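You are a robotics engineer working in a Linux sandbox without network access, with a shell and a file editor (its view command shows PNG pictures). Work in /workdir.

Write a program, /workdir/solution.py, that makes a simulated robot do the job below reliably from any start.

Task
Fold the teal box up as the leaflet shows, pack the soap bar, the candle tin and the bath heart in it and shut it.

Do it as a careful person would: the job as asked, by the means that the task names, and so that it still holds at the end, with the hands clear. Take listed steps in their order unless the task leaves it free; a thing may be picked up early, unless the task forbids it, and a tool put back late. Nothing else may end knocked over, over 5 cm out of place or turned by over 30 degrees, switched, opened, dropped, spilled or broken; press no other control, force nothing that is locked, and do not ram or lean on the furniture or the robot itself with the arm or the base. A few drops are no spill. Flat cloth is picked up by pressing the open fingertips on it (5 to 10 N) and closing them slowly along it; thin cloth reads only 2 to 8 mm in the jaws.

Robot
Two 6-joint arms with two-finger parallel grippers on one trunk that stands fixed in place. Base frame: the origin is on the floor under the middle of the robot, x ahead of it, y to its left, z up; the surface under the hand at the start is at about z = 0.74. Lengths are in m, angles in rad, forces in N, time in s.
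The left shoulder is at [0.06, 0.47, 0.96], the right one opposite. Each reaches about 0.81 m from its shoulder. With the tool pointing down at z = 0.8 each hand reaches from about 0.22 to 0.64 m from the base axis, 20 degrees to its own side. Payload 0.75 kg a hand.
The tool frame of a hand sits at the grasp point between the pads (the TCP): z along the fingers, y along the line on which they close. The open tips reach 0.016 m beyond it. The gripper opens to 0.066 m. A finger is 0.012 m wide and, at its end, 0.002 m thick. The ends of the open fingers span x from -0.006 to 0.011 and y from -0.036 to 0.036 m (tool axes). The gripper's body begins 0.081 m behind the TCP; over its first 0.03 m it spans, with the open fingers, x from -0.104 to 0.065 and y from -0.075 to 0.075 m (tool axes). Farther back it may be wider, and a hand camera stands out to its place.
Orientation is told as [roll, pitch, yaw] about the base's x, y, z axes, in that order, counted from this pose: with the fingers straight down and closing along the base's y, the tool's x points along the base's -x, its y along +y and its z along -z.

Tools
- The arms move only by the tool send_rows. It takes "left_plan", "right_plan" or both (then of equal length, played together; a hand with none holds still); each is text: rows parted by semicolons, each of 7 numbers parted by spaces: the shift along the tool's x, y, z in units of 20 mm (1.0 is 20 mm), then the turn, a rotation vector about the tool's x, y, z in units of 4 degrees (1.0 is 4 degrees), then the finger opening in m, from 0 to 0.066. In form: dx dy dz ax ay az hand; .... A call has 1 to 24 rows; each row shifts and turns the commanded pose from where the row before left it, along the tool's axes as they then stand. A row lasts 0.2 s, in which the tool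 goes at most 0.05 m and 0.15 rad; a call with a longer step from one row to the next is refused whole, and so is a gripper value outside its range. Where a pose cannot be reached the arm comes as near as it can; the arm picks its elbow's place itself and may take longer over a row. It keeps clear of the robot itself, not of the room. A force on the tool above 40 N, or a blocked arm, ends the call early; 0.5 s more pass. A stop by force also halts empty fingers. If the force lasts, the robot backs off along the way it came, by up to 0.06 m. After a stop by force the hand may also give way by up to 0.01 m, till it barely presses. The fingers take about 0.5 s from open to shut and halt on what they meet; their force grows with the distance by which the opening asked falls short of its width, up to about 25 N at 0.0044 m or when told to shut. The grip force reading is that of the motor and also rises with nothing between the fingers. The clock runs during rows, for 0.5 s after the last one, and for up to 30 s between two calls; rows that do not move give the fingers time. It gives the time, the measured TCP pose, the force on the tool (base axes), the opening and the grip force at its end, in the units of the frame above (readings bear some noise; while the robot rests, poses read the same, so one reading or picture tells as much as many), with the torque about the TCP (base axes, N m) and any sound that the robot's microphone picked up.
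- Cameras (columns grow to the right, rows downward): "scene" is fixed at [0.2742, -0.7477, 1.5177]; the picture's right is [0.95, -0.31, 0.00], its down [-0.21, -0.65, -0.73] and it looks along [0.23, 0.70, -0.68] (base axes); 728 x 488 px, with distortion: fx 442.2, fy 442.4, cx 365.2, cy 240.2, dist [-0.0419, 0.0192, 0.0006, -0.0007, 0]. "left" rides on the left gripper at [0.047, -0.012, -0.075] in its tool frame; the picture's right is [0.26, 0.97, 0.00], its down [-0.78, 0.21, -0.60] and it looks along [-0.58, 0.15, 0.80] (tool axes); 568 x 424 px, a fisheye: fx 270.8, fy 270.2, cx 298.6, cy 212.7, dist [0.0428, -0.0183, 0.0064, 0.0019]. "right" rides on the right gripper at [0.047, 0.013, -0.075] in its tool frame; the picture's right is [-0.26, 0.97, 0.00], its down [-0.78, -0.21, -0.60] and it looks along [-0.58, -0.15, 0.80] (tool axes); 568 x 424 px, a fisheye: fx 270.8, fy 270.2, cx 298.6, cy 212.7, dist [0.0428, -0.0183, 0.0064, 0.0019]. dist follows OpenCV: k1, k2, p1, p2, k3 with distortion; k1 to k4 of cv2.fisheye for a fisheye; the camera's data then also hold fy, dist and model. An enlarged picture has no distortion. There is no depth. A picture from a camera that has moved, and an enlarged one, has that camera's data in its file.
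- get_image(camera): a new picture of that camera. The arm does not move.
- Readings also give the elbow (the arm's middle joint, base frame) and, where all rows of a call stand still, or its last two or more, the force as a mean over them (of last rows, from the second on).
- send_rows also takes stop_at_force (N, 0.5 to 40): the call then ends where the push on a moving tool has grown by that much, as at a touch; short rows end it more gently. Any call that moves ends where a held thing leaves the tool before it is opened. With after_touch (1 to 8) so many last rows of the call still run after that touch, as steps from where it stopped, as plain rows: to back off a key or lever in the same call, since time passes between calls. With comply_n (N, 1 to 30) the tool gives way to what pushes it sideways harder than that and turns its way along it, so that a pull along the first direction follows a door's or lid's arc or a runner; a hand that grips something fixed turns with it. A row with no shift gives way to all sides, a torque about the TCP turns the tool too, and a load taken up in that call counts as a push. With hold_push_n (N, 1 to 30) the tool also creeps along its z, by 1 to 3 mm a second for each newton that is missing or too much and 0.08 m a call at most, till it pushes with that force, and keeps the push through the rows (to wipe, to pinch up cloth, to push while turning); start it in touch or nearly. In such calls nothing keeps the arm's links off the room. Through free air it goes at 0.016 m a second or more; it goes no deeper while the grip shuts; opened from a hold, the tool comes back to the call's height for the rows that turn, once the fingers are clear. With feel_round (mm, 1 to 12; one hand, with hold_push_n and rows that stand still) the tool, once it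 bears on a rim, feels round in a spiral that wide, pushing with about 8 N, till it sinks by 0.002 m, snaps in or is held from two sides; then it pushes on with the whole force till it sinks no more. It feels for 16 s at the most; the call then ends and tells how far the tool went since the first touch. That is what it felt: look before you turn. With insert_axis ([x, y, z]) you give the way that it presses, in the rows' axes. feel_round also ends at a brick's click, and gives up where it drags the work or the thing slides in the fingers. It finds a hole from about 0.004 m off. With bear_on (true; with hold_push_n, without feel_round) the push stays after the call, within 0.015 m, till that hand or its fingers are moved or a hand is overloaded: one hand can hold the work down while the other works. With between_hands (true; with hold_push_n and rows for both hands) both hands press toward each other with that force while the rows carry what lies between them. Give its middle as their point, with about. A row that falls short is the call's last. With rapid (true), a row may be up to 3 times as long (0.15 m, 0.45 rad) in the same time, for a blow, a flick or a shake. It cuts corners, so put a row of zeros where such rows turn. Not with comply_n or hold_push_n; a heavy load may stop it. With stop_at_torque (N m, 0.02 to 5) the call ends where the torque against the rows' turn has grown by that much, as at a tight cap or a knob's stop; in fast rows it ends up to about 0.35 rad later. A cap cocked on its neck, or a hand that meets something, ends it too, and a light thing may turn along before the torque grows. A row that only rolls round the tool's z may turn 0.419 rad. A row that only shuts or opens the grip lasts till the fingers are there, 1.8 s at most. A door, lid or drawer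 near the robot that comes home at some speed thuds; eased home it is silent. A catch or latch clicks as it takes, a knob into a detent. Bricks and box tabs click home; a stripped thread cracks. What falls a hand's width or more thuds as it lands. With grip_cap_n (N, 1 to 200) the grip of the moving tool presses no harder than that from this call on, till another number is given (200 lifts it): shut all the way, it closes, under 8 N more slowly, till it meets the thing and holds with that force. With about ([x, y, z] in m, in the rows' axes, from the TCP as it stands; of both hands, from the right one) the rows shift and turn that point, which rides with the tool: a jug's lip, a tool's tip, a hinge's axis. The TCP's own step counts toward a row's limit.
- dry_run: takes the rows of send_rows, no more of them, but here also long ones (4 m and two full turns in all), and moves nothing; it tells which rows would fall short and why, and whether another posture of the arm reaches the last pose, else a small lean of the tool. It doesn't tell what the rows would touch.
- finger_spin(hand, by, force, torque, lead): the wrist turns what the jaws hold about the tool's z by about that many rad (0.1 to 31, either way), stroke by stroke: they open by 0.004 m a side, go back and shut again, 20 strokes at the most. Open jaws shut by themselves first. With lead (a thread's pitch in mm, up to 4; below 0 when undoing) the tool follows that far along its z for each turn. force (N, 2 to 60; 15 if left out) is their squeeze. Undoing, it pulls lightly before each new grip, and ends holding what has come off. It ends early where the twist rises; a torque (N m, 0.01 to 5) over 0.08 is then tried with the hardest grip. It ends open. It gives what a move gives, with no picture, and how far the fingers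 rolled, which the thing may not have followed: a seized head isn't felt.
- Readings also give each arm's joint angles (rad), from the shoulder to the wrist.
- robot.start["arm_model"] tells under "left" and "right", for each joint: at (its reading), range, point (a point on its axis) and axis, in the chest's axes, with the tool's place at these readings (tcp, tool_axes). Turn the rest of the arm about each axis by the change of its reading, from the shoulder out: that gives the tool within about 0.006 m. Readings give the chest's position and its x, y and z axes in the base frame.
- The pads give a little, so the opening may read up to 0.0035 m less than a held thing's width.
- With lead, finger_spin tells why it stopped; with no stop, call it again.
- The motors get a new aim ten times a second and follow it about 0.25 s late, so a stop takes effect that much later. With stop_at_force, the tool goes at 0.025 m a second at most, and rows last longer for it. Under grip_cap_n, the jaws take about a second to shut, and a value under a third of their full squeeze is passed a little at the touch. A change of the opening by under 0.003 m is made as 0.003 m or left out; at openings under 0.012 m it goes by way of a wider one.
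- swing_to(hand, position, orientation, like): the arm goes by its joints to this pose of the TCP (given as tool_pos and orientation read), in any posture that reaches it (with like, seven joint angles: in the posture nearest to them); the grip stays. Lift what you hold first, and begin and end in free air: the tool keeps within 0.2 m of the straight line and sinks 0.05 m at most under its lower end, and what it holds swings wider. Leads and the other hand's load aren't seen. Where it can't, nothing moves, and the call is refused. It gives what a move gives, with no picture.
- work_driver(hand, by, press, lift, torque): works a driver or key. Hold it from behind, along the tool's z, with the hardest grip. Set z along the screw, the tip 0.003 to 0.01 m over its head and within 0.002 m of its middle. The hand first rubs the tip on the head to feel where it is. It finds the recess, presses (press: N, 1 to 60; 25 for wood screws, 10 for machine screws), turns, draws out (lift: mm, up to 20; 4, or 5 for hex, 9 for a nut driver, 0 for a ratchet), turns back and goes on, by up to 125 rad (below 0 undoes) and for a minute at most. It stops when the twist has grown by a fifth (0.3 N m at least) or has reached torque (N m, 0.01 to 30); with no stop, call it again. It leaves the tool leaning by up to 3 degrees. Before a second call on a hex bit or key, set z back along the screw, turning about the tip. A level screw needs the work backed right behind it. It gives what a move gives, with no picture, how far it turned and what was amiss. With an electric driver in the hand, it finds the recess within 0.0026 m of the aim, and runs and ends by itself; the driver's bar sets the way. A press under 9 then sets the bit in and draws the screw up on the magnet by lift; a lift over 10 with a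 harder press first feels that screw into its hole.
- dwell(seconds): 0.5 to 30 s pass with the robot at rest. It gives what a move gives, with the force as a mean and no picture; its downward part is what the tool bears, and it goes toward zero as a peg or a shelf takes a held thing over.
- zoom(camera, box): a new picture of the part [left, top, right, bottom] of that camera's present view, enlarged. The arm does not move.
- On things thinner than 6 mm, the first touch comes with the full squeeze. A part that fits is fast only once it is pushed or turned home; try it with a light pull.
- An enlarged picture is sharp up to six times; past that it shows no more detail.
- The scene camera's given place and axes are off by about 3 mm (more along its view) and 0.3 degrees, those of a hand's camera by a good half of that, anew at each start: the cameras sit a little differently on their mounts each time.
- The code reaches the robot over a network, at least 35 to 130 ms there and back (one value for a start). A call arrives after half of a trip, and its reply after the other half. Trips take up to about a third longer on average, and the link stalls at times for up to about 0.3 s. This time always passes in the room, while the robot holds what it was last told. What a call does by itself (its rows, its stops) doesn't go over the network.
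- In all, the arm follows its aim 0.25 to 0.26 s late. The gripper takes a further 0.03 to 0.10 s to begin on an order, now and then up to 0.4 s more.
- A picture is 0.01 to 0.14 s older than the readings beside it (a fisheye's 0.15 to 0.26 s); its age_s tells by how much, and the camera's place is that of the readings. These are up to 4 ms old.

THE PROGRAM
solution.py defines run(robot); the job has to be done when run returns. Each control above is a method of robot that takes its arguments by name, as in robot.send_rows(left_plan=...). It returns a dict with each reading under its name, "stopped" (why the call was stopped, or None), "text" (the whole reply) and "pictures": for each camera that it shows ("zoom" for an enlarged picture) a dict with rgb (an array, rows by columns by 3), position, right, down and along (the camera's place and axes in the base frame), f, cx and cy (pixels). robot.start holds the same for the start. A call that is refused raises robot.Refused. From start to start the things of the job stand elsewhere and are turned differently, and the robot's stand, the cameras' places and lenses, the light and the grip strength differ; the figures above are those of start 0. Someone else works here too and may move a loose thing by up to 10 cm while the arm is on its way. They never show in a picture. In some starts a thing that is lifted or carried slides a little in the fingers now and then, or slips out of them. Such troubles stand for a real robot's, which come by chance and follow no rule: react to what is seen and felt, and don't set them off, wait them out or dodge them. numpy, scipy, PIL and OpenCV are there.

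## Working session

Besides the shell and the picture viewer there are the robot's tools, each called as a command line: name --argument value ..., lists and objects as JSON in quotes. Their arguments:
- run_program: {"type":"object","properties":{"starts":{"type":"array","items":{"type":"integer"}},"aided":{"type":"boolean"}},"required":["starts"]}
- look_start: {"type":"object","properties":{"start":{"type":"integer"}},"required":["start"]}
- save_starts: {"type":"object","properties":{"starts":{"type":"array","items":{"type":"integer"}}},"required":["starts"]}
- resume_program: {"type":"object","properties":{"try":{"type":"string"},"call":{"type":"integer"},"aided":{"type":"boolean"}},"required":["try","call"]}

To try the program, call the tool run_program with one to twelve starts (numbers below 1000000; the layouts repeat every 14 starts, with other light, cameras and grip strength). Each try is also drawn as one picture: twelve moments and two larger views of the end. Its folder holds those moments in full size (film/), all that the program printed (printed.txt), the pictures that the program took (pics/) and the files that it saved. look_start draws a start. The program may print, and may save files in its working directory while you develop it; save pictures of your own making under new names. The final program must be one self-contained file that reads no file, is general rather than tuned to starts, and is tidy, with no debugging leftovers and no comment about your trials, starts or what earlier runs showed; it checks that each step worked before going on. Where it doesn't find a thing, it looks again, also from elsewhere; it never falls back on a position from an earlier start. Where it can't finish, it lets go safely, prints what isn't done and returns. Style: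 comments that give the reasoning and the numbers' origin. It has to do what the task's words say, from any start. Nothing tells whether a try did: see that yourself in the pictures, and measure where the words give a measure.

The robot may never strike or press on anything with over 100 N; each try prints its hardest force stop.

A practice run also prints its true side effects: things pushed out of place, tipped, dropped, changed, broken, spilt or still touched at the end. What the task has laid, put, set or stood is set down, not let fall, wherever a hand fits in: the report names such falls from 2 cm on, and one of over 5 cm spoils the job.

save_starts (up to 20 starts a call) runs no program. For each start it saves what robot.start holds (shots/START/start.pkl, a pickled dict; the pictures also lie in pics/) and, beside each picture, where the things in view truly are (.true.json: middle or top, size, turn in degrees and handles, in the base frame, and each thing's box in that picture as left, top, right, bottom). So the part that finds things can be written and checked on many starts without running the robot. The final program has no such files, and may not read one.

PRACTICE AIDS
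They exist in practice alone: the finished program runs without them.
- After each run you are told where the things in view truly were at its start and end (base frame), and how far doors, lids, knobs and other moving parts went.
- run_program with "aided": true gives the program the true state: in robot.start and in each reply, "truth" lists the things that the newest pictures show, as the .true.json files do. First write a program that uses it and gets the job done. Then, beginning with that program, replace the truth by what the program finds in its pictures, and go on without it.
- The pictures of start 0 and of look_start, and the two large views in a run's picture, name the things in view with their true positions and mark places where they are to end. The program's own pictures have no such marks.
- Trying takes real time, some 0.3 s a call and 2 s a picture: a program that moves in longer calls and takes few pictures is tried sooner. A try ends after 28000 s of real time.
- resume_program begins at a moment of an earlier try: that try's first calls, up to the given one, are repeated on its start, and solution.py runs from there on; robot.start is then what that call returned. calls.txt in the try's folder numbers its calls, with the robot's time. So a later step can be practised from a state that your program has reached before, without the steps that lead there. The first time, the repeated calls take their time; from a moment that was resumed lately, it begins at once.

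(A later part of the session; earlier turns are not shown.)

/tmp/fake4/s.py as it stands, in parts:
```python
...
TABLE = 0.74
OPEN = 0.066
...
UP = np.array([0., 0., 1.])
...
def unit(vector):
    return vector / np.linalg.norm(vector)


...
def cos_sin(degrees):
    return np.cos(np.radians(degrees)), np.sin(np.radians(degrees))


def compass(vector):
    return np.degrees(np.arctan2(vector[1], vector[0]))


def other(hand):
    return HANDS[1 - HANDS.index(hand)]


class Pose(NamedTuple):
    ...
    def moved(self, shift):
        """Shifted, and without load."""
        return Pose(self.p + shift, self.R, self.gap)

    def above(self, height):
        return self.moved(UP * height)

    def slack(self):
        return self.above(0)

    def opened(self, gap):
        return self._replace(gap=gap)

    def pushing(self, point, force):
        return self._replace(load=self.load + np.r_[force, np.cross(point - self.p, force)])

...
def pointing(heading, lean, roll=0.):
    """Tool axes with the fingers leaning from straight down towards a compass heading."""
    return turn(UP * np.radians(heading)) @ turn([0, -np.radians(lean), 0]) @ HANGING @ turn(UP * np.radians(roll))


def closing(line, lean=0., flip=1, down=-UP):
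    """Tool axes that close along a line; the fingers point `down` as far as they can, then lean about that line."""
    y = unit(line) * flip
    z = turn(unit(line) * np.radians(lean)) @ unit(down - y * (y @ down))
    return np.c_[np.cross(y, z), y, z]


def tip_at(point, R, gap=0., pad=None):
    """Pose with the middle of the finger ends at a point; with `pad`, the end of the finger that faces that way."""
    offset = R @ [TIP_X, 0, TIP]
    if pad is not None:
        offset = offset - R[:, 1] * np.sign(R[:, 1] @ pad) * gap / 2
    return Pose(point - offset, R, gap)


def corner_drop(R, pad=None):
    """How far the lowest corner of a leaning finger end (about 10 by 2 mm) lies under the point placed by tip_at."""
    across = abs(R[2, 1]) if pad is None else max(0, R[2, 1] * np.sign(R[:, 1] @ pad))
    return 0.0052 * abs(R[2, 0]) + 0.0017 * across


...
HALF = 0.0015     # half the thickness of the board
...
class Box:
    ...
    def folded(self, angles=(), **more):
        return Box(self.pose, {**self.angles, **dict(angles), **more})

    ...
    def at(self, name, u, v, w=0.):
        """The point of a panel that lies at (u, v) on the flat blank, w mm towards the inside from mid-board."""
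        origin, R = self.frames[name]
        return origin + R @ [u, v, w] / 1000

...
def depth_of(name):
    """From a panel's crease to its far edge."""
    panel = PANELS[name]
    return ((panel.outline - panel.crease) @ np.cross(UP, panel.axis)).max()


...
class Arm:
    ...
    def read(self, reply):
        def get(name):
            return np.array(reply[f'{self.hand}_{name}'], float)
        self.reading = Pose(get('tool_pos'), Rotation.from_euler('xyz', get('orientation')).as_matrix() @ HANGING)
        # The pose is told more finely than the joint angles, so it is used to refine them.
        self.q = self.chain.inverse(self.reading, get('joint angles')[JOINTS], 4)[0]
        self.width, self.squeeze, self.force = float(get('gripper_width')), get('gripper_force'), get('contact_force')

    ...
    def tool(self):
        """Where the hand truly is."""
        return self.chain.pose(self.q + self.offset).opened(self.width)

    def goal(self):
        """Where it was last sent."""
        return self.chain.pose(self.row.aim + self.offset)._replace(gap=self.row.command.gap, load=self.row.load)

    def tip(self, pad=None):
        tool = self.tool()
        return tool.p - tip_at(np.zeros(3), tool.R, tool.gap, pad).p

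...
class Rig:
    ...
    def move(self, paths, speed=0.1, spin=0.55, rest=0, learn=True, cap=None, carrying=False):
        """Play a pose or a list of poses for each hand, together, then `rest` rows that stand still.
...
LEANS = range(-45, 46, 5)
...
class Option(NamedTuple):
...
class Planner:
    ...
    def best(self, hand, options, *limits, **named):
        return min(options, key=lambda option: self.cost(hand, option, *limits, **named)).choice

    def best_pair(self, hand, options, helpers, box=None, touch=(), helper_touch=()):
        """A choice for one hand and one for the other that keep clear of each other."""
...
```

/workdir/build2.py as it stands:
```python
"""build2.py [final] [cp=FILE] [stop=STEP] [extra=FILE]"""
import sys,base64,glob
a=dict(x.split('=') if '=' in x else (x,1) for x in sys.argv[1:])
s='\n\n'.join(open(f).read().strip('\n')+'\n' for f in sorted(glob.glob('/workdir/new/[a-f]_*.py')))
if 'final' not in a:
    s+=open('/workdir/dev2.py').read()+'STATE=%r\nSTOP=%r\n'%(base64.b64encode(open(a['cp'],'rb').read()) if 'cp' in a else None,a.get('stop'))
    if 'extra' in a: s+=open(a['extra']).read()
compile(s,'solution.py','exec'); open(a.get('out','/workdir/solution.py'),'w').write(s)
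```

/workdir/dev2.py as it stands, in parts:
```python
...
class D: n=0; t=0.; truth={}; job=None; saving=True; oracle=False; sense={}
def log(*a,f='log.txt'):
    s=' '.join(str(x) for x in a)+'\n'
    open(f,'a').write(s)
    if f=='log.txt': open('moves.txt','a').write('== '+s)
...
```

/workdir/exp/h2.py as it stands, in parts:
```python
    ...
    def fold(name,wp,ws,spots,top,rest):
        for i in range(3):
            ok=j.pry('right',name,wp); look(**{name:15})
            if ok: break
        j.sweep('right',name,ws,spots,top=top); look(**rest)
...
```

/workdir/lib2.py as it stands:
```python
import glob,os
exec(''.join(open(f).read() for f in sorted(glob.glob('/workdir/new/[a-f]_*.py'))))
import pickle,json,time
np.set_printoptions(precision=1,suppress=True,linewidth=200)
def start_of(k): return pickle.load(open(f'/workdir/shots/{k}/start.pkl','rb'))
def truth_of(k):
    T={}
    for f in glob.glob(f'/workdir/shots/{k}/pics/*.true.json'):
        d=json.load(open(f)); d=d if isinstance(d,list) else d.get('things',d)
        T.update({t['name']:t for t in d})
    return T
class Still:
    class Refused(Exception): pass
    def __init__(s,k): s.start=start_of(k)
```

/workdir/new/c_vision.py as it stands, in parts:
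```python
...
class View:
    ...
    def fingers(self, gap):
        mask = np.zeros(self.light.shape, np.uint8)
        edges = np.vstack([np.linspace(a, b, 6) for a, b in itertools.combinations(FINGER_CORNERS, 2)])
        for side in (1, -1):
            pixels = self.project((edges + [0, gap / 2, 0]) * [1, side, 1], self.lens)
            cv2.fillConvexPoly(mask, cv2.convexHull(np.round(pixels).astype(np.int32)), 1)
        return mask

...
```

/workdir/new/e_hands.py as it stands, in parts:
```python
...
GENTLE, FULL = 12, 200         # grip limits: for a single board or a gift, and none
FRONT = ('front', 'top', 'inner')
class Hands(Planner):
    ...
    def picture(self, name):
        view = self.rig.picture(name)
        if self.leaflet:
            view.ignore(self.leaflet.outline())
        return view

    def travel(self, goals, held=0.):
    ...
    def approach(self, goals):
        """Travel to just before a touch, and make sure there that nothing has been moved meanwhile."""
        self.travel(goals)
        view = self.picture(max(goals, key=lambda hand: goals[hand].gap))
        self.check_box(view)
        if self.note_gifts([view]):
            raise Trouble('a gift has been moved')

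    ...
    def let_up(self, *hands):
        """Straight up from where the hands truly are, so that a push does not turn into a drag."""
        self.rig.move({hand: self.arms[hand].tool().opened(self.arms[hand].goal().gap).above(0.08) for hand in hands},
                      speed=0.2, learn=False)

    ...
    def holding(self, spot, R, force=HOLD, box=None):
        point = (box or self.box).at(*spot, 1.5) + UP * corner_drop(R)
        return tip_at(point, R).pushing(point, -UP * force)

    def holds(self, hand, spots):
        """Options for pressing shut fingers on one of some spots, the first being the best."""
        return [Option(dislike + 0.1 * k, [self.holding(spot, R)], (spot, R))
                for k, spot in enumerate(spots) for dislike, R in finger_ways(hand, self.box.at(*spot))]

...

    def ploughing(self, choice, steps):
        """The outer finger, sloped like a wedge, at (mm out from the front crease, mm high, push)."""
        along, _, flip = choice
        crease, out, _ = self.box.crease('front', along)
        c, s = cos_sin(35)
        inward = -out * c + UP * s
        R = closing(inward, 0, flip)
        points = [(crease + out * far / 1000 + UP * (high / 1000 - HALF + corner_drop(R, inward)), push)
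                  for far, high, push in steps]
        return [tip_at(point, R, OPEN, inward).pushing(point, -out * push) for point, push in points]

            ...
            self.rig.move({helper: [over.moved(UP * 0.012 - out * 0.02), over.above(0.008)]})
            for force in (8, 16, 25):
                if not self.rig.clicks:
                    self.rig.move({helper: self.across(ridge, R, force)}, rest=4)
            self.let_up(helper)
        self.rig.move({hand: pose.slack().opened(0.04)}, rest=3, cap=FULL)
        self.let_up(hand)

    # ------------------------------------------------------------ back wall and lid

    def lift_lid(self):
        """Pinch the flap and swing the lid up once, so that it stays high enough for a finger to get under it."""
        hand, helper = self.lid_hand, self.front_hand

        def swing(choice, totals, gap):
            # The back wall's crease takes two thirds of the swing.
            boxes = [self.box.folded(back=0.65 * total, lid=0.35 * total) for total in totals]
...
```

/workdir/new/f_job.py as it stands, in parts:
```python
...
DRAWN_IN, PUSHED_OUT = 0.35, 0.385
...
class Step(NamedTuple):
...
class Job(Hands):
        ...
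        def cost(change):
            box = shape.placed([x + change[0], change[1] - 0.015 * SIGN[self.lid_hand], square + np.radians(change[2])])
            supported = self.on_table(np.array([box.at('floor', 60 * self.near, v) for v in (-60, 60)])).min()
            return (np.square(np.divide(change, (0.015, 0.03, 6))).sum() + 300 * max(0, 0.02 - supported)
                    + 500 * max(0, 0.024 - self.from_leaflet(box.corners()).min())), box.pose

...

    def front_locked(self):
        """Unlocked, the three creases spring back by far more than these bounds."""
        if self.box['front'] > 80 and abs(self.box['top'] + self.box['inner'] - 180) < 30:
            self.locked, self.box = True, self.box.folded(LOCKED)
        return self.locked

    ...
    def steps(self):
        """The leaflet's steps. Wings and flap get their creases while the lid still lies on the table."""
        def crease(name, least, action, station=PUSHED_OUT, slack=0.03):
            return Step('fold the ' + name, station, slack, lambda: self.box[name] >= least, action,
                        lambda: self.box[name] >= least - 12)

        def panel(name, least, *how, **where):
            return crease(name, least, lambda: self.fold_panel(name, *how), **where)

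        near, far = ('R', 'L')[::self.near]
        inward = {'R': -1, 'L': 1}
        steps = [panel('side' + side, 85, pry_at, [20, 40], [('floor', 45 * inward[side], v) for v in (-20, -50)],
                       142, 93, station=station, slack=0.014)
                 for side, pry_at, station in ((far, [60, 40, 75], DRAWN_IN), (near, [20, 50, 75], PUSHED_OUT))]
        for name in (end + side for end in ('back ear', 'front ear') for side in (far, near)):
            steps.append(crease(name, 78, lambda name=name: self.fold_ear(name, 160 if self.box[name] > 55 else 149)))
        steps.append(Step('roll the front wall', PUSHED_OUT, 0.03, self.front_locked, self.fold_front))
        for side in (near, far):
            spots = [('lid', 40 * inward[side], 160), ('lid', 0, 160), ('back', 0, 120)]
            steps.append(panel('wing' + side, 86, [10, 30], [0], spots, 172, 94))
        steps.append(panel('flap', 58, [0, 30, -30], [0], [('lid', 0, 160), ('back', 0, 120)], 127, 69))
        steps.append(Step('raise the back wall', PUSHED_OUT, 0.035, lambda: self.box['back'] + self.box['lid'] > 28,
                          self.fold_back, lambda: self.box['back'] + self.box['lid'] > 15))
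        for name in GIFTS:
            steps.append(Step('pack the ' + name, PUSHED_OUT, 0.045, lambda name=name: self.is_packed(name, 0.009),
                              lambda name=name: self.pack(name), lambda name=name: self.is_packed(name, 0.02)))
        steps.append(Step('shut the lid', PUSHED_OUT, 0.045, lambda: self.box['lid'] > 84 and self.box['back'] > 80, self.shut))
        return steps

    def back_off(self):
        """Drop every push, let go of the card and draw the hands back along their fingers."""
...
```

```bash
cd /workdir && python3 - <<'EOF'
s=open('new/e_hands.py').read()
a=s.index("    def ploughing(self, choice, steps):"); b=s.index("    # ------------------------------------------------------------ back wall and lid")
new='''    def ploughing(self, choice, steps, slope=35):
        """The outer finger, sloped like a wedge, at (mm out from the front crease, mm high, push)."""
        along, _, flip = choice
        crease, out, _ = self.box.crease('front', along)
        c, s = cos_sin(slope)
        inward = -out * c + UP * s
        R = closing(inward, 0, flip)
        points = [(crease + out * far / 1000 + UP * (high / 1000 - HALF + corner_drop(R, inward)), push)
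                  for far, high, push in steps]
        return [tip_at(point, R, OPEN, inward).pushing(point, -out * push) for point, push in points]

    def rolling(self, choice, angles):
        """The inner finger turns the inner wall over by these angles, while the outer one backs the front wall."""
        along, lean, flip = choice
        crease, out, _ = self.box.crease('front', along)
        path = []
        for angle in angles:
            turned = max(angle, 20)
            (c, s), (c2, s2) = cos_sin(turned), cos_sin(turned / 2)
            # Of two creases only 7 mm apart the weaker would take the whole fold. Pushed close by them, the first
            # has much the longer lever, and folds until it meets the ears; then the second follows.
            lever = np.interp(angle, [30, 120, 150, 180], [0.010, 0.018, 0.034, 0.044])
            point = (crease + UP * depth_of('front') + depth_of('top') * (UP * c2 - out * s2)
                     + lever * (UP * c - out * s) + HALF * (out * c + UP * s))
            # The raised wall has sprung back by half, so the finger starts well outside.
            point += (out * 0.08 - UP * 0.014) * (turned - angle) / 20
            c, s = cos_sin(np.interp(angle, [60, 90, 120, 150], [52, 35, 15, 0]))
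            inward = -out * c + UP * s
            gap = 0.036 if angle <= 60 else ((crease - point) @ out + HALF) / c
            pose = tip_at(point, closing(inward, lean * np.clip((angle - 75) / 75, 0, 1), flip), gap, -inward)
            push = np.interp(angle, [20, 60, 90, 120, 150, 180], [0, 6, 13, 13, 8, 6])
            path.append(pose.opened(gap - np.interp(angle, [100, 150], [0, 0.003]))
                        .pushing(point, -UP * push - out * 5 * (angle > 0)))
        return path

    @staticmethod
    def across(ridge, R, force=0):
        """Leaning fingers laid over the top of a wall."""
        return tip_at(ridge + unit(R[:, 2] * [1, 1, 0]) * 0.011, R).pushing(ridge, -UP * force)

    def roll_front(self):
        """Raise the front wall, roll its inner half over the ears and press the tabs into their slots."""
        hand, helper = self.front_hand, self.lid_hand
        out, along = self.box.crease('front')[1], 45 * self.near
        done, chain = self.box.folded(dict.fromkeys(FRONT, 90)), FRONT + ('front earL', 'front earR')
        plough = [(119, 1, 0), (101, 1, 2), (97, 12, 3), (89, 24, 4), (45, 27, 6), (20, 36, 8), (1.5, 42, 9)]

        def whole(choice):
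            return self.ploughing(choice, plough[::2]) + self.rolling(choice, [0, 60, 120, 180])

        options = [Option(self.cost(hand, Option(abs(lean) / 100, whole((along, lean, flip)), None), done, chain),
                          self.rolling((along, lean, flip), [180]), (along, lean, flip))
                   for lean in range(-30, 31, 5) for flip in (1, -1)]
        ways = [(abs(aside) / 100 + (58 - lean) / 50, self.box.at('floor', -u * self.near, -88, 55),
                 pointing(compass(out) + aside, lean)) for u in (45, 65) for aside in range(-30, 31, 15) for lean in (50, 58)]
        choice, presser = self.best_pair(hand, options, [Option(x[0], [self.across(*x[1:])], x[1:]) for x in ways],
                                         done, chain, chain + ('sideL', 'sideR'))
        spots = [('floor', along, v) for v in (40, 55, 20)]
        hold = self.holding(*self.best(helper, self.holds(helper, spots), done, avoid=whole(choice)))
        parts = [self.rolling(choice, angles) for angles in ((0, 20, 40, 60), (75, 90), (105, 120), (135, 150))]
        flat = self.box['front'] < 25
        if self.box['top'] + self.box['inner'] > 70:
            # A roll that has not locked hangs half open over the ears: raise it from behind, and go on from there.
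            parts[:2] = [self.ploughing(choice, [(75, 25, 0), (25, 30, 4), (1.5, 38, 6)], 52)]
        first = self.ploughing(choice, plough)[0] if flat else parts[0][0]
        self.approach({hand: first.above(0.06), helper: hold.above(0.07)})
        self.expected = {'front': 90, 'top': 85, 'inner': 95}
        self.rig.move({hand: first, helper: hold.above(0.003)})
        self.rig.move({hand: first, helper: hold})
        if flat:
            self.rig.move({hand: self.ploughing(choice, plough)}, speed=0.08, rest=3)
            back = self.ploughing(choice, [(25, 40, 0), (60, 50, 0), (100, 75, 0), (140, 75, 0)])
            self.rig.move({hand: back + [parts[0][0].moved(out * 0.01 + UP * 0.03), parts[0][0]]}, learn=False, rest=2)
        self.rig.clicks = 0
        for part in parts:
            self.rig.move({hand: part}, speed=0.05, rest=2, cap=FULL)
        self.seat_tabs(self.rolling(choice, [180])[0].slack(), *presser)

    def seat_tabs(self, pose, ridge, R):
        """Pinch the two walls together, low down, so that the tabs slide over the floor and click into their slots."""
        hand, helper = self.front_hand, self.lid_hand
        crease, out, _ = self.box.crease('front')

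        def pinch(gap, pull, cap=FULL, inward=0.):
            self.rig.move({hand: pose.moved(-out * inward).opened(gap).pushing(pose.p, -UP * pull)},
                          rest=5, cap=cap, learn=False)

        pinch(0.028, 4, inward=0.009)
        for _ in range(3):
            pinch(0, 0)
            if self.arms[hand].width < 0.01:     # three boards are 9 mm thick
                break
            pinch(self.arms[hand].width + 0.004, -4)
        # The full squeeze carries the tabs just past their slots; mostly they drop in as it eases.
        for pull, cap in ((15, FULL), (10, 8), (4, 8)):
            pinch(0, pull, cap)
        self.let_up(helper)
        if not self.rig.clicks:
            # Press on the wall's top, and work the tabs to and fro over their slots.
            self.box = self.box.folded(self.expected)
            ridge = ridge + out * ((self.arms[hand].tip() - crease) @ out + 0.0033)
            over = self.across(ridge, R)
            self.travel({helper: over.moved(UP * 0.025 - out * 0.05)})
            self.rig.move({helper: [over.moved(UP * 0.012 - out * 0.02), over.above(0.008)]})
            for force, (gap, cap) in itertools.product((14, 24), ((0.0125, FULL), (0, 8), (0, FULL), (0.0125, FULL))):
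                if not self.rig.clicks:
                    self.rig.move({helper: self.across(ridge, R, force)}, rest=2)
                    pinch(gap, 0, cap)
            self.let_up(helper)
        # Wide open, as a wall that springs back would wedge itself between the fingers.
        self.rig.move({hand: pose.moved(out * 0.012 + UP * 0.004).opened(OPEN)}, rest=3, cap=FULL, learn=False)
        self.let_up(hand)

'''
open('new/e_hands.py','w').write(s[:a]+new+s[b:])
s=open('new/f_job.py').read()
s=s.replace('''    def front_locked(self):
        """Unlocked, the three creases spring back by far more than these bounds."""
        if self.box['front'] > 80 and''','''    def front_locked(self, clicked):
        """Loose, the three creases spring back by far more than these bounds; but friction may hold them for a while."""
        if clicked and self.box['front'] > 80 and''')
s=s.replace('''steps.append(Step('roll the front wall', PUSHED_OUT, 0.03, self.front_locked, self.fold_front))''','''steps.append(Step('roll the front wall', PUSHED_OUT, 0.03, lambda: self.front_locked(self.rig.clicks), self.fold_front,
                          lambda: self.front_locked(True)))''')
open('new/f_job.py','w').write(s)
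EOF
python3 build2.py cp=runs/053_start7/cp0229.pkl "stop=roll the front wall"; sed -n 225,232p runs/053_start7/calls.txt | cut -c1-150
```

```text
225 434.1 s send_rows
226 436.5 s send_rows
227 440.6 s send_rows
228 440.7 s get_image
229 440.8 s get_image
230 447.5 s send_rows
231 452.1 s send_rows
232 452.2 s get_image
```

resume_program --try "053_start7" --call 229 --aided true

```text
start 7: the program ran to its end; ended at 503 s after 28 calls; force stops 0; side effects: none; picture: runs/054_start7/film.png
truly, at the start (base frame, m): teal box middle [0.377, 0.031, 0.741], turned 171.0 degrees; soap bar middle [0.629, 0.256, 0.752], turned -62.0 degrees; teal box inside top [0.377, 0.03, 0.743], turned 171.0 degrees; candle tin middle [0.544, -0.276, 0.753], turned -43.0 degrees; bath heart middle [0.403, 0.335, 0.751], turned -8.0 degrees; teal box back wall middle [0.36, -0.085, 0.741], turned to -0.0 degrees (shut 90.0, open 0.0); teal box right back ear middle [0.249, -0.067, 0.741], turned to 0.0 degrees (shut 90.0, open 0.0); teal box lid middle [0.343, -0.195, 0.741], turned to 0.0 degrees (shut 90.0, open 0.0); teal box right lid wing middle [0.241, -0.183, 0.741], turned to 0.0 degrees (shut 90.0, open 0.0); teal box left back ear middle [0.47, -0.101, 0.741], turned to 0.0 degrees (shut 90.0, open 0.0); teal box inner wall middle [0.404, 0.204, 0.741], turned to 0.0 degrees (shut 90.0, open 0.0); teal box left lid wing middle [0.443, -0.214, 0.741], turned to 0.0 degrees (shut 90.0, open 0.0); teal box wall top middle [0.4, 0.176, 0.741], turned to -0.0 degrees (shut 90.0, open 0.0); teal box right side middle [0.267, 0.048, 0.741], turned to 0.0 degrees (shut 90.0, open 0.0); teal box right front ear middle [0.285, 0.165, 0.741],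 turned to -0.0 degrees (shut 90.0, open 0.0); teal box front wall middle [0.395, 0.147, 0.741], turned to -0.0 degrees (shut 90.0, open 0.0)
truly, at the end (base frame, m): teal box middle [0.378, 0.018, 0.742], turned 177.0 degrees; soap bar middle [0.629, 0.256, 0.752], turned -62.0 degrees; teal box inside top [0.378, 0.016, 0.743], turned 177.0 degrees; candle tin middle [0.581, -0.343, 0.753], turned -43.0 degrees; bath heart middle [0.403, 0.335, 0.751], turned -8.0 degrees; teal box wall top middle [0.382, 0.107, 0.793], turned to 80.6 degrees (shut 90.0, open 0.0); teal box front wall middle [0.382, 0.11, 0.767], turned to 89.5 degrees (shut 90.0, open 0.0); teal box inner wall middle [0.382, 0.103, 0.768], turned to 98.5 degrees (shut 90.0, open 0.0); teal box lid flap middle [0.361, -0.318, 0.742], turned to 0.0 degrees (shut 90.0, open 0.0); teal box lid middle [0.366, -0.211, 0.741], turned to 0.0 degrees (shut 90.0, open 0.0); teal box right lid wing middle [0.264, -0.209, 0.742], turned to 0.1 degrees (shut 90.0, open 0.0); teal box left lid wing middle [0.468, -0.219, 0.742], turned to 0.1 degrees (shut 90.0, open 0.0); teal box right side middle [0.291, 0.023, 0.767], turned to 90.1 degrees (shut 90.0, open 0.0); teal box back wall middle [0.372, -0.099, 0.742], turned to -0.0 degrees (shut 90.0, open 0.0); teal box right back ear middle [0.316, -0.066, 0.767], turned to 91.2 degrees (shut 90.0, open 0.0); teal box left back ear middle [0.431, -0.072, 0.767], turned to 91.0 degrees (shut 90.0, open 0.0)
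truly, parts that move: teal box back wall turns from 90 (shut) to 0 (open) degrees: -0 at the start, -1.6 to 0.1 on the way, -0 at the end; teal box right back ear turns from 90 (shut) to 0 (open) degrees: 0 at the start, -73.3 to 172 on the way, 91.2 at the end; teal box lid turns from 90 (shut) to 0 (open) degrees: 0 at the start, -0.5 to 0.1 on the way, 0 at the end; teal box right lid wing turns from 90 (shut) to 0 (open) degrees: 0 at the start, 0 to 0.1 on the way, 0.1 at the end; teal box left back ear turns from 90 (shut) to 0 (open) degrees: 0 at the start, -72.7 to 172 on the way, 91 at the end; teal box inner wall turns from 90 (shut) to 0 (open) degrees: 0 at the start, -0.1 to 109.5 on the way, 98.5 at the end; teal box left lid wing turns from 90 (shut) to 0 (open) degrees: 0 at the start, 0 to 0.1 on the way, 0.1 at the end; teal box wall top turns from 90 (shut) to 0 (open) degrees: -0 at the start, -0 to 97.2 on the way, 80.6 at the end
```

```bash
cd /workdir; cat > MM <<'EOF'
#!/bin/bash
# MM run [pattern] : compact moves
grep -E "${2:-.}" /workdir/runs/$1*/moves.txt | sed 's/  */ /g; s/\[ /[/g; s/ uvz//g; s/ err / e/g; s/ sq / q/g; s/F \[/F[/g; s/roll_front/rf/; s/seat_tabs/st/; s/:[0-9]* |//' | cut -c1-${3:-150}
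EOF
chmod +x MM; ./MM 054
```

```text
== #229 roll the front wall fold_front
== plan rf:1427 l other_arm=0.04
#231 travel l [43 -183 81] e[2 -1 1] F[0 0 1] w 65.5 q0 | r [45 39 73] e[0 1 0] F[-1 -4 1] w 0.0 q19
 #232 wrongness 0.000 approach:1188
#233 rf l [44 -182 23] e[1 -2 2] F[-1 1 2] w 65.5 q0 | r [45 40 9] e[0 0 2] F[0 2 1] w 0.0 q20 front -0 top 0 inner 15
#234 rf l [45 -184 21] e[0 0 0] F[1 0 1] w 65.5 q0 | r [46 42 3] e[-1 -2 0] F[0 -1 26] w 0.0 q20 front 0 top 0 inner 15
#235 rf l [47 -64 63] e[-2 -2 1] F[-4 10 1] w 66.0 q1 front 90 top 1 inner 17
#236 rf l [43 -179 41] e[1 -1 0] F[-2 1 1] w 37.7 q0 front 45 top 1 inner 17
#237 rf l [47 -88 52] e[-2 -1 1] F[-4 5 10] w 35.4 q2 front 91 top 19 inner 35
#238 rf l [46 -83 49] e[-1 0 -2] F[2 2 6] w 26.7 q1 front 91 top 55 inner 35
#239 rf l [48 -80 41] e[-3 -1 -4] F[2 2 6] w 21.9 q2 front 90 top 95 inner 34
#240 rf l [48 -79 23] e[-3 0 -3] F[-2 7 6] w 23.9 q5 front 89 top 97 inner 58
#241 pinch l [48 -77 7] e[-3 -2 -2] F[-1 1 3] w 28.3 q1 front 89 top 97 inner 61
#242 pinch l [47 -86 8] e[-3 -2 -1] F[1 -4 -2] w 8.5 q21 front 90 top 71 inner 110
#243 pinch l [48 -86 8] e[-3 -2 -1] F[-1 -3 6] w 8.5 q21 front 90 top 71 inner 109
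#244 pinch l [48 -86 8] e[-3 -2 -1] F[-2 -2 1] w 8.5 q20 front 90 top 71 inner 109
#245 pinch l [48 -86 8] e[-3 -2 -1] F[0 -2 -6] w 8.5 q21 front 90 top 71 inner 109
#246 let_up r [46 42 76] e[0 0 -7] F[0 0 -2] w 0.0 q20 front 90 top 72 inner 108
#248 travel r [-65 -50 79] e[0 0 -3] F[-3 -2 2] w 0.0 q20 front 90 top 72 inner 108
#249 st r [-65 -99 63] e[0 0 -2] F[-3 -5 1] w 0.0 q19 front 90 top 72 inner 108
#250 st r [-65 -102 57] e[0 2 1] F[-3 -5 19] w 0.0 q20 front 90 top 74 inner 107
 #251 heard: click, click
#251 pinch l [44 -89 9] e[1 1 0] F[-1 1 -2] w 12.4 q0 front 90 top 80 inner 99
#252 let_up r [-63 -104 127] e[-2 2 -10] F[-1 -1 -2] w 0.0 q19 front 90 top 81 inner 98
#253 st l [46 -102 9] e[-1 2 -3] F[1 -2 -2] w 66.0 q0 front 90 top 81 inner 98
#254 let_up l [46 -103 85] e[1 1 -4] F[-1 0 -2] w 66.0 q0 front 90 top 81 inner 98
#255 travel l [28 -192 243] e[0 -1 -1] F[0 -1 -2] w 66.0 q0 | r [10 300 242] e[-2 0 -1] F[3 2 0] w 66.0 q0 front 90 top 81 inner 98
== look #257 503s (379,18,176.6) w0.000 e(2,-1,-0.6) front 90/90 top 68/81 inner 95/98 bath(411,338)e8 soap(636,253)e8 candle(580,-344)e1
 cpu 3.1
== stopped on purpose
== end #257 503 s {('fold the sideL', 'preparing'): 4, 'fold the sideR': 3, 'roll the front wall': 3}
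```

```bash
cd /workdir && ./S 053_start0 | grep -i wing | cut -c1-250; ./S 053_start0 | tail -9 | head -3 | cut -c1-100
```

```text
#297 wingR ¦ (385,5,181.1) e(7,0,0.2) wR -5/0
#311 wingR ¦ (385,6,181.3) e(7,0,0.2) wR -4/0
#325 wingR ¦ (387,7,181.4) e(7,1,0.1) wR 13/19
#339 wingR ¦ (381,16,182.6) e(6,1,0.3) wR 93/90
#352 wingL ¦ (383,16,182.1) e(7,1,0.1) wL 1/0
#364 wingL ¦ (383,16,181.8) e(7,1,0.1) wL 1/0
#376 wingL ¦ (382,17,181.4) e(7,1,0.0) wL 1/0
#388 wingL ¦ (382,18,181.0) e(7,1,0.2) wL 1/0
#400 wingL ¦ (381,18,180.6) e(6,1,0.2) wL 2/0
#412 wingL ¦ (381,18,180.2) e(7,1,0.2) wL 1/0
#424 wingL ¦ (380,18,179.6) e(7,1,-0.2) wL 1/0 ¦ #436 Giving up: could not fold the wingL. ¦ #438 Not done: fold the wingL, fold the flap, raise the back wall, pack the soap bar, pack the candle tin, pack the bath heart, shut the lid ¦ end #438 854 s
#325 wingR ¦ (387,7,181.4) e(7,1,0.1) wR 13/19
#339 wingR ¦ (381,16,182.6) e(6,1,0.3) wR 93/90
#352 wingL ¦ (383,16,182.1) e(7,1,0.1) wL 1/0
```

```bash
cd /workdir && ./M 053_start0 297 376 150 | grep -v "travel\|cpu\|wrongness\|route" | sed 's/pry:[0-9]* |//'; grep -n "off " runs/053_start0/moves.txt | cut -c1-150
```

```text
== look #297 582s (383,4,181.0) w0.000 e(6,1,0.3) front 91/90 top 89/81 inner 96/98
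== #297 fold the wingR 
#301  r [100 238 8] e[1 1 0] F[0 1 1] w 62.7 q0 wR 0
#302  r [101 238 5] e[1 1 0] F[0 0 0] w 62.7 q0 wR 0
#303  r [102 238 3] e[0 0 0] F[1 1 0] w 62.7 q0 wR 0
#304  r [102 239 2] e[0 0 1] F[-5 -5 34] w 61.9 q0 wR 0
#305  r [97 239 2] e[0 0 1] F[-3 -2 28] w 52.8 q12 wR 0
#306  r [89 239 16] e[3 0 -2] F[-1 -1 27] w 42.2 q0 wR 0
#307  r [97 238 90] e[-1 1 0] F[1 0 -2] w 61.2 q0 wR 0
== look #311 614s (385,5,181.1) w0.000 e(7,0,0.2) wR -5/0
== #311 fold the wingR 
#315  r [101 238 8] e[0 1 0] F[0 0 1] w 64.2 q0 wR 0
#316  r [101 239 4] e[1 0 0] F[-2 -1 2] w 64.2 q0 wR 0
#317  r [101 239 4] e[0 0 0] F[1 1 1] w 64.2 q0 wR 0
#318  r [101 239 2] e[1 0 1] F[0 -1 31] w 61.6 q1 wR 0
#319  r [97 239 3] e[1 0 1] F[-4 -5 32] w 54.0 q12 wR 0
#320  r [89 239 16] e[4 0 -2] F[0 -3 28] w 42.9 q0 wR 0
#321  r [96 238 90] e[0 1 0] F[0 0 -2] w 61.6 q0 wR 0
== look #325 646s (385,6,181.3) w0.000 e(7,0,0.2) wR -4/0
== #325 fold the wingR 
#329  r [102 238 7] e[0 1 0] F[0 1 1] w 61.6 q0 wR 0
#330  r [102 240 4] e[0 -1 0] F[1 -1 1] w 61.6 q0 wR 0
#331  r [102 238 4] e[0 1 0] F[0 0 1] w 61.6 q0 wR 0
#332  r [102 239 2] e[0 0 1] F[-3 -2 36] w 61.6 q0 wR 0
#333  r [98 239 2] e[0 0 1] F[-4 -3 29] w 52.4 q13 wR 0
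#334  r [92 239 18] e[0 0 0] F[-7 -3 34] w 48.6 q6 wR 44
#335  r [95 239 90] e[1 0 -1] F[0 0 -2] w 61.6 q0 wR 19
== look #339 678s (387,7,181.4) w0.000 e(7,1,0.1) wR 13/19
== #339 fold the wingR 
#343 sweep:1314 | r [99 228 4] e[0 1 2] F[-2 -2 8] w 63.8 q0 | l [0 119 5] e[0 1 -2] F[-3 4 1] w 0.0 q20 wR 19
#344 sweep:1315 | r [99 229 3] e[-1 0 1] F[-5 -2 16] w 65.4 q0 | l [1 120 3] e[-1 0 -1] F[-4 4 28] w 0.0 q20 wR 19
#345 sweep:1316 | r [14 226 8] e[2 3 0] F[-3 -2 10] w 66.1 q0 wR 172
#346 sweep:1327 | r [68 228 72] e[2 1 -1] F[1 0 -2] w 66.1 q0 wR 90
#347 let_up:1200 | l [-1 116 76] e[0 2 -7] F[0 0 -2] w 0.0 q20 wR 90
#348 park:1799 | l [0 116 84] e[-1 2 -8] F[0 0 -3] w 0.0 q19 | r [68 228 88] e[1 1 -2] F[0 1 -2] w 66.1 q0 wR 90
== look #352 709s (381,16,182.6) w0.000 e(6,1,0.3) wR 93/90
== #352 fold the wingL 
#355  r [-101 238 5] e[-1 1 -2] F[-1 1 0] w 63.1 q0 wL 0
#356  r [-102 239 4] e[1 0 0] F[-4 -1 1] w 63.1 q0 wL 0
#357  r [-102 238 3] e[0 1 -1] F[1 1 5] w 63.1 q0 wL 0
#358  r [-102 238 2] e[1 1 1] F[-4 -1 31] w 61.9 q0 wL 0
#359  r [-99 238 2] e[2 1 1] F[4 2 24] w 54.7 q13 wL 0
#360  r [-90 238 16] e[-3 0 -2] F[0 0 23] w 42.9 q0 wL 0
#361  r [-98 239 91] e[1 0 0] F[-1 0 -2] w 61.6 q0 wL 0
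== look #364 729s (383,16,182.1) w0.000 e(7,1,0.1) wL 1/0
== #364 fold the wingL 
#367  r [-100 236 6] e[-2 2 -2] F[1 -1 1] w 61.6 q0 wL 0
#368  r [-101 238 4] e[-1 1 0] F[0 0 1] w 61.6 q0 wL 0
#369  r [-102 239 4] e[1 0 1] F[0 0 1] w 61.6 q0 wL 0
#370  r [-103 240 2] e[1 -1 1] F[-6 -1 31] w 60.0 q0 wL 0
#371  r [-100 240 3] e[3 -1 1] F[3 0 25] w 52.8 q12 wL 0
#372  r [-93 240 17] e[1 -1 -1] F[3 0 23] w 45.6 q0 wL 0
#373  r [-98 238 90] e[1 1 -1] F[0 0 -2] w 60.8 q0 wL 0
== look #376 749s (383,16,181.8) w0.000 e(7,1,0.1) wL 1/0
== #376 fold the wingL 
19:   left off [ 0.3  0.4 -0.6 -1.8 -0.6 -4.7] mount [-0.4  0.2  1.9] [-0.  -0.1  0. ]
20:   right off [ 0.7 -0.  -0.1 -0.9 -2.8  0.2] mount [-0.9  0.5 -0.7] [-0.1 -0.2 -0. ]
```

```bash
cd /workdir && python3 - <<'EOF'
s=open('new/e_hands.py').read()
s=s.replace('''        # The full squeeze carries the tabs just past their slots; mostly they drop in as it eases.
        for pull, cap in ((15, FULL), (10, 8), (4, 8)):
            pinch(0, pull, cap)
        self.let_up(helper)
        if not self.rig.clicks:
            # Press on the wall's top, and work the tabs to and fro over their slots.
''','''        self.let_up(helper)
        if not self.rig.clicks:
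            # The squeeze carries the tabs just past their slots: press on the wall's top, and work them to and fro.
''')
s=s.replace("((0.0125, FULL), (0, 8), (0, FULL), (0.0125, FULL))","(0.0125, 0, 0.0125)").replace("for force, (gap, cap) in itertools","for force, gap in itertools").replace("pinch(gap, 0, cap)","pinch(gap, 0)")
s=s.replace('''        def pinch(gap, pull, cap=FULL, inward=0.):
            self.rig.move({hand: pose.moved(-out * inward).opened(gap).pushing(pose.p, -UP * pull)},
                          rest=5, cap=cap, learn=False)
''','''        def pinch(gap, pull, inward=0.):
            self.rig.move({hand: pose.moved(-out * inward).opened(gap).pushing(pose.p, -UP * pull)}, rest=5, learn=False)
''')
open('new/e_hands.py','w').write(s)
EOF
cat > x_pry.py <<'EOF'

def probe(self,name,along,tilt,outer,cap,roll=15,inner=23,lean=None):
    hand=self.lid_hand; depth=depth_of(name); span=min(depth+0.011,0.06); wide,tight=min(OPEN,span+0.008),span-0.008
    def pose(choice, angle, height, gap, inner=0, outer=0):
        along, lean, flip = choice
        crease, out, _ = self.box.crease(name, along)
        c, s = cos_sin(angle - tilt)
        inward = -out * c - UP * s
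        R = closing(inward, lean, flip)
        point = np.r_[crease[:2], TABLE + 2 * HALF + height + corner_drop(R, -inward)] + out * (depth - span)
        return tip_at(point, R, gap, -inward).pushing(point, -UP * inner).pushing(point - inward * gap, -UP * outer)
    options = [Option(abs(l) / 20, [pose((along, l, flip), x, 0, wide) for x in (0, 18, 36)], (along, l, flip)) for l in (LEANS if lean is None else [lean]) for flip in (1, -1)]
    choice = self.best(hand, options, touch=(name, 'inner'), avoid=[self.arms[other(hand)].goal()])
    arm=self.arms[hand]; out=self.box.crease(name,along)[1]
    def st(): 
        y=arm.tool().R[:,1]; y=y*np.sign(y@out)
        return '[t%.1f w%.1f q%.0f F%.0f a%.0f]'%(np.degrees(np.arcsin(y[2])),arm.width*1000,arm.squeeze,arm.force[2],D.now.get(name,-99))
    self.travel({hand: pose(choice, 0, 0.04, wide)}); self.picture(hand)
    for height in (0.006, 0.003, 0.002): self.rig.move({hand: pose(choice, 0, height, wide)})
    s=st()
    self.rig.move({hand: pose(choice, 0, 0, wide, inner, outer)}, speed=0.02); s+=st()
    self.rig.move({hand: pose(choice, 0, 0, span, inner, outer).opened(tight)}, rest=4, cap=cap); s+=st(); self.picture(hand)
    width = arm.width
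    for x in np.arange(3,roll+1,3):
        self.rig.move({hand: pose(choice, x, 0, width - 0.002 * x / 36, inner+5).opened(tight)}, spin=0.25); s+=st()
    log(name,choice,'tilt',tilt,'outer',outer,'cap',cap,s)
    self.rig.move({hand: [pose(choice, 3, 0, width, 8).opened(tight),pose(choice, 3, 0.002, wide, 3),pose(choice, 3, 0.04, wide)]}, learn=False)
def patch(job):
    job.expected={'wingL':0}
    for a in [(10,3,3,12),(10,6,6,12),(10,3,3,20),(10,5,8,20),(10,1,0,12)]:
        probe(job,'wingL',*a)
    raise SystemExit
EOF
python3 build2.py cp=runs/053_start0/cp0352.pkl extra=x_pry.py
```

```text
(no output)
```

resume_program --try "053_start0" --call 352 --aided true

```text
start 0: the program ran to its end; ended at 731 s after 20 calls; force stops 1, the hardest at 40 N; side effects: none; picture: runs/055_start0/film.png
truly, at the start (base frame, m): teal box middle [0.484, 0.045, 0.741], turned 160.0 degrees; soap bar middle [0.57, 0.464, 0.752], turned -30.0 degrees; teal box inside top [0.484, 0.044, 0.743], turned 160.0 degrees; candle tin middle [0.568, -0.456, 0.753], turned -98.0 degrees; bath heart middle [0.492, 0.314, 0.751], turned 144.0 degrees; teal box right front ear middle [0.419, 0.194, 0.741], turned to -0.0 degrees (shut 90.0, open 0.0); teal box right side middle [0.379, 0.083, 0.741], turned to 0.0 degrees (shut 90.0, open 0.0); teal box front wall middle [0.524, 0.156, 0.741], turned to -0.0 degrees (shut 90.0, open 0.0); teal box wall top middle [0.534, 0.183, 0.741], turned to -0.0 degrees (shut 90.0, open 0.0); teal box right back ear middle [0.339, -0.026, 0.741], turned to 0.0 degrees (shut 90.0, open 0.0); teal box inner wall middle [0.544, 0.209, 0.741], turned to 0.0 degrees (shut 90.0, open 0.0); teal box right lid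 wing middle [0.309, -0.139, 0.741], turned to 0.0 degrees (shut 90.0, open 0.0); teal box back wall middle [0.444, -0.065, 0.741], turned to -0.0 degrees (shut 90.0, open 0.0); teal box lid middle [0.406, -0.17, 0.741], turned to 0.0 degrees (shut 90.0, open 0.0); teal box left front ear middle [0.63, 0.118, 0.741], turned to -0.0 degrees (shut 90.0, open 0.0); teal box left side middle [0.59, 0.007, 0.741], turned to 0.0 degrees (shut 90.0, open 0.0)
truly, at the end (base frame, m): teal box middle [0.375, 0.015, 0.742], turned -178.0 degrees; soap bar middle [0.57, 0.464, 0.752], turned -30.0 degrees; teal box inside top [0.375, 0.013, 0.743], turned -178.0 degrees; candle tin middle [0.568, -0.456, 0.753], turned -98.0 degrees; bath heart middle [0.518, 0.345, 0.751], turned 141.0 degrees; teal box left lid wing middle [0.485, -0.214, 0.742], turned to 0.1 degrees (shut 90.0, open 0.0); teal box lid middle [0.383, -0.214, 0.741], turned to 0.0 degrees (shut 90.0, open 0.0); teal box lid flap middle [0.387, -0.322, 0.742], turned to 0.1 degrees (shut 90.0, open 0.0); teal box left back ear middle [0.436, -0.071, 0.767], turned to 89.9 degrees (shut 90.0, open 0.0); teal box back wall middle [0.379, -0.102, 0.742], turned to -0.0 degrees (shut 90.0, open 0.0); teal box right lid wing middle [0.301, -0.22, 0.761], turned to 90.2 degrees (shut 90.0, open 0.0); teal box right back ear middle [0.32, -0.074, 0.767], turned to 92.4 degrees (shut 90.0, open 0.0); teal box wall top middle [0.372, 0.103, 0.793], turned to 80.7 degrees (shut 90.0, open 0.0); teal box left side middle [0.462, 0.018, 0.767], turned to 90.1 degrees (shut 90.0, open 0.0); teal box front wall middle [0.372, 0.107, 0.767], turned to 89.5 degrees (shut 90.0, open 0.0); teal box inner wall middle [0.372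, 0.1, 0.768], turned to 98.4 degrees (shut 90.0, open 0.0)
truly, parts that move: teal box right front ear turns from 90 (shut) to 0 (open) degrees: -0 at the start, -66.8 to 172 on the way, 89.6 at the end; teal box right side turns from 90 (shut) to 0 (open) degrees: 0 at the start, 0 to 157.3 on the way, 89.9 at the end; teal box front wall turns from 90 (shut) to 0 (open) degrees: -0 at the start, -0.1 to 90.8 on the way, 89.5 at the end; teal box wall top turns from 90 (shut) to 0 (open) degrees: -0 at the start, -0.1 to 95.4 on the way, 80.7 at the end; teal box right back ear turns from 90 (shut) to 0 (open) degrees: 0 at the start, -66.7 to 172 on the way, 92.4 at the end; teal box inner wall turns from 90 (shut) to 0 (open) degrees: 0 at the start, 0 to 109.2 on the way, 98.4 at the end; teal box right lid wing turns from 90 (shut) to 0 (open) degrees: 0 at the start, 0 to 172 on the way, 90.2 at the end; teal box back wall turns from 90 (shut) to 0 (open) degrees: -0 at the start, -1.7 to -0 on the way, -0 at the end
```

```bash
cd /workdir; ./L 400
```

```text
wingL (10, 0, 1) tilt 3 outer 3 cap 12 [t-2.9 w63.1 q0 F1 a0][t-2.8 w61.2 q0 F29 a0][t-2.3 w52.8 q12 F21 a0][t0.3 w52.8 q12 F23 a4][t3.2 w52.4 q12 F25 a7][t6.3 w52.4 q11 F24 a11][t9.3 w52.1 q12 F22 a14][t11.8 w46.4 q0 F24 a0]
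Traceback (most recent call last):
  File "solution.py", line 2206, in run
    if 'patch' in globals(): patch(job)
                             ~~~~~^^^^^
  File "solution.py", line 2245, in patch
    probe(job,'wingL',*a)
    ~~~~~^^^^^^^^^^^^^^^^
  File "solution.py", line 2235, in probe
    self.rig.move({hand: pose(choice, 0, 0, wide, inner, outer)}, speed=0.02); s+=st()
    ~~~~~~~~~~~~~^^^^^^^^^^^^^^^^^^^^^^^^^^^^^^^^^^^^^^^^^^^^^^^^^^^^^^^^^^^^
  File "solution.py", line 2087, in <lambda>
    old=getattr(cls,name); setattr(cls,name,lambda *a,**k: f(old,*a,**k)); return f
                                                           ~^^^^^^^^^^^^
  File "solution.py", line 2109, in _
    try: old(self,paths,*a,**k)
         ~~~^^^^^^^^^^^^^^^^^^^
  File "solution.py", line 409, in move
    todo = self.send(arms, todo, cap, carrying)
  File "solution.py", line 441, in send
    raise Trouble(stop)
<run_path>.Trouble: stopped in row 5 (right hand): the force on the tool passed its limit at 40 N (the readings are from after the stop); the commanded pose is now the measured one

end #372 731 s {('fold the sideL', 'preparing'): 8, 'fold the sideL': 3, 'fold the wingR': 4}
```

```bash
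cd /workdir && ls runs/055_start0/v*; python3 view2.py 1 900 run=055_start0 $(ls runs/055_start0/v* | sed -n 2p | sed 's/.*v0*//; s/_.*//') plain
```

```text
runs/055_start0/v0354_r.pkl
runs/055_start0/v0360_r.pkl
runs/055_start0/v0368_r.pkl
```

View /workdir/pics/s.png

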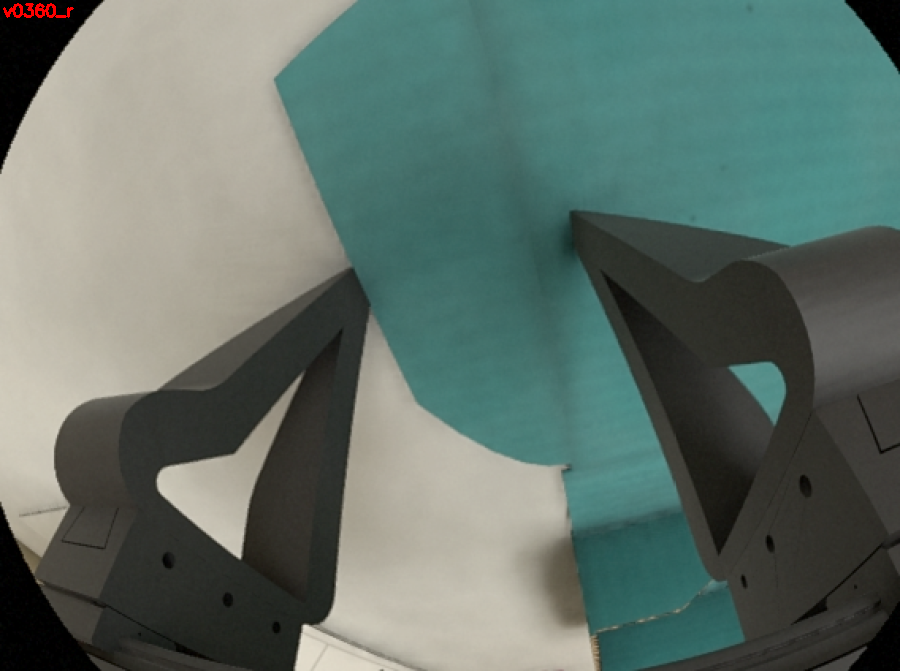

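```bash
cd /workdir && python3 - <<'EOF'
s=open('x_pry.py').read()
s=s.replace("roll=15,inner=23","roll=24,inner=19")
s=s[:s.index("def patch")]+'''def patch(job):
    job.expected={'wingL':0}
    for a in [(10,3,3,12),(10,3,3,8),(10,3,3,18),(10,6,6,12),(10,5,8,18),(10,1,0,12)]:
        try: probe(job,'wingL',*a)
        except Trouble as t: log(t); job.back_off()
        if D.now.get('wingL',0)>2: break
    raise SystemExit
'''
open('x_pry.py','w').write(s)
EOF
python3 build2.py cp=runs/053_start0/cp0352.pkl extra=x_pry.py
```

```text
(no output)
```

resume_program --try "053_start0" --call 352 --aided true

```text
start 0: the program ran to its end; ended at 819 s after 102 calls; force stops 0; side effects: none; picture: runs/056_start0/film.png
truly, at the start (base frame, m): teal box middle [0.484, 0.045, 0.741], turned 160.0 degrees; soap bar middle [0.57, 0.464, 0.752], turned -30.0 degrees; teal box inside top [0.484, 0.044, 0.743], turned 160.0 degrees; candle tin middle [0.568, -0.456, 0.753], turned -98.0 degrees; bath heart middle [0.492, 0.314, 0.751], turned 144.0 degrees; teal box right front ear middle [0.419, 0.194, 0.741], turned to -0.0 degrees (shut 90.0, open 0.0); teal box right side middle [0.379, 0.083, 0.741], turned to 0.0 degrees (shut 90.0, open 0.0); teal box front wall middle [0.524, 0.156, 0.741], turned to -0.0 degrees (shut 90.0, open 0.0); teal box wall top middle [0.534, 0.183, 0.741], turned to -0.0 degrees (shut 90.0, open 0.0); teal box right back ear middle [0.339, -0.026, 0.741], turned to 0.0 degrees (shut 90.0, open 0.0); teal box inner wall middle [0.544, 0.209, 0.741], turned to 0.0 degrees (shut 90.0, open 0.0); teal box right lid wing middle [0.309, -0.139, 0.741], turned to 0.0 degrees (shut 90.0, open 0.0); teal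 box back wall middle [0.444, -0.065, 0.741], turned to -0.0 degrees (shut 90.0, open 0.0); teal box lid middle [0.406, -0.17, 0.741], turned to 0.0 degrees (shut 90.0, open 0.0); teal box left front ear middle [0.63, 0.118, 0.741], turned to -0.0 degrees (shut 90.0, open 0.0); teal box left side middle [0.59, 0.007, 0.741], turned to 0.0 degrees (shut 90.0, open 0.0)
truly, at the end (base frame, m): teal box middle [0.363, 0.016, 0.742], turned 178.0 degrees; soap bar middle [0.57, 0.464, 0.752], turned -30.0 degrees; teal box inside top [0.363, 0.014, 0.743], turned 178.0 degrees; candle tin middle [0.568, -0.456, 0.753], turned -98.0 degrees; bath heart middle [0.518, 0.345, 0.751], turned 141.0 degrees; teal box left lid wing middle [0.455, -0.221, 0.742], turned to 0.0 degrees (shut 90.0, open 0.0); teal box lid middle [0.353, -0.213, 0.741], turned to 0.0 degrees (shut 90.0, open 0.0); teal box left back ear middle [0.417, -0.075, 0.767], turned to 89.9 degrees (shut 90.0, open 0.0); teal box lid flap middle [0.349, -0.321, 0.742], turned to 0.1 degrees (shut 90.0, open 0.0); teal box back wall middle [0.358, -0.101, 0.742], turned to -0.0 degrees (shut 90.0, open 0.0); teal box right lid wing middle [0.271, -0.213, 0.761], turned to 90.2 degrees (shut 90.0, open 0.0); teal box wall top middle [0.366, 0.104, 0.793], turned to 80.7 degrees (shut 90.0, open 0.0); teal box left side middle [0.449, 0.012, 0.767], turned to 90.1 degrees (shut 90.0, open 0.0); teal box right back ear middle [0.301, -0.069, 0.767], turned to 92.4 degrees (shut 90.0, open 0.0); teal box front wall middle [0.367, 0.107, 0.767], turned to 89.5 degrees (shut 90.0, open 0.0); teal box inner wall middle [0.366, 0.1, 0.768], turned to 98.4 degrees (shut 90.0, open 0.0)
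truly, parts that move: teal box right front ear turns from 90 (shut) to 0 (open) degrees: -0 at the start, -0 to -0 on the way, -0 at the end; teal box right side turns from 90 (shut) to 0 (open) degrees: 0 at the start, 0 to 89.9 on the way, 89.9 at the end; teal box front wall turns from 90 (shut) to 0 (open) degrees: -0 at the start, -0 to 89.5 on the way, 89.5 at the end; teal box wall top turns from 90 (shut) to 0 (open) degrees: -0 at the start, -0 to 80.7 on the way, 80.7 at the end; teal box right back ear turns from 90 (shut) to 0 (open) degrees: 0 at the start, 0 to 92.5 on the way, 92.4 at the end; teal box inner wall turns from 90 (shut) to 0 (open) degrees: 0 at the start, 0 to 98.4 on the way, 98.4 at the end; teal box right lid wing turns from 90 (shut) to 0 (open) degrees: 0 at the start, 0 to 90.3 on the way, 90.2 at the end; teal box back wall turns from 90 (shut) to 0 (open) degrees: -0 at the start, -0 to -0 on the way, -0 at the end
```

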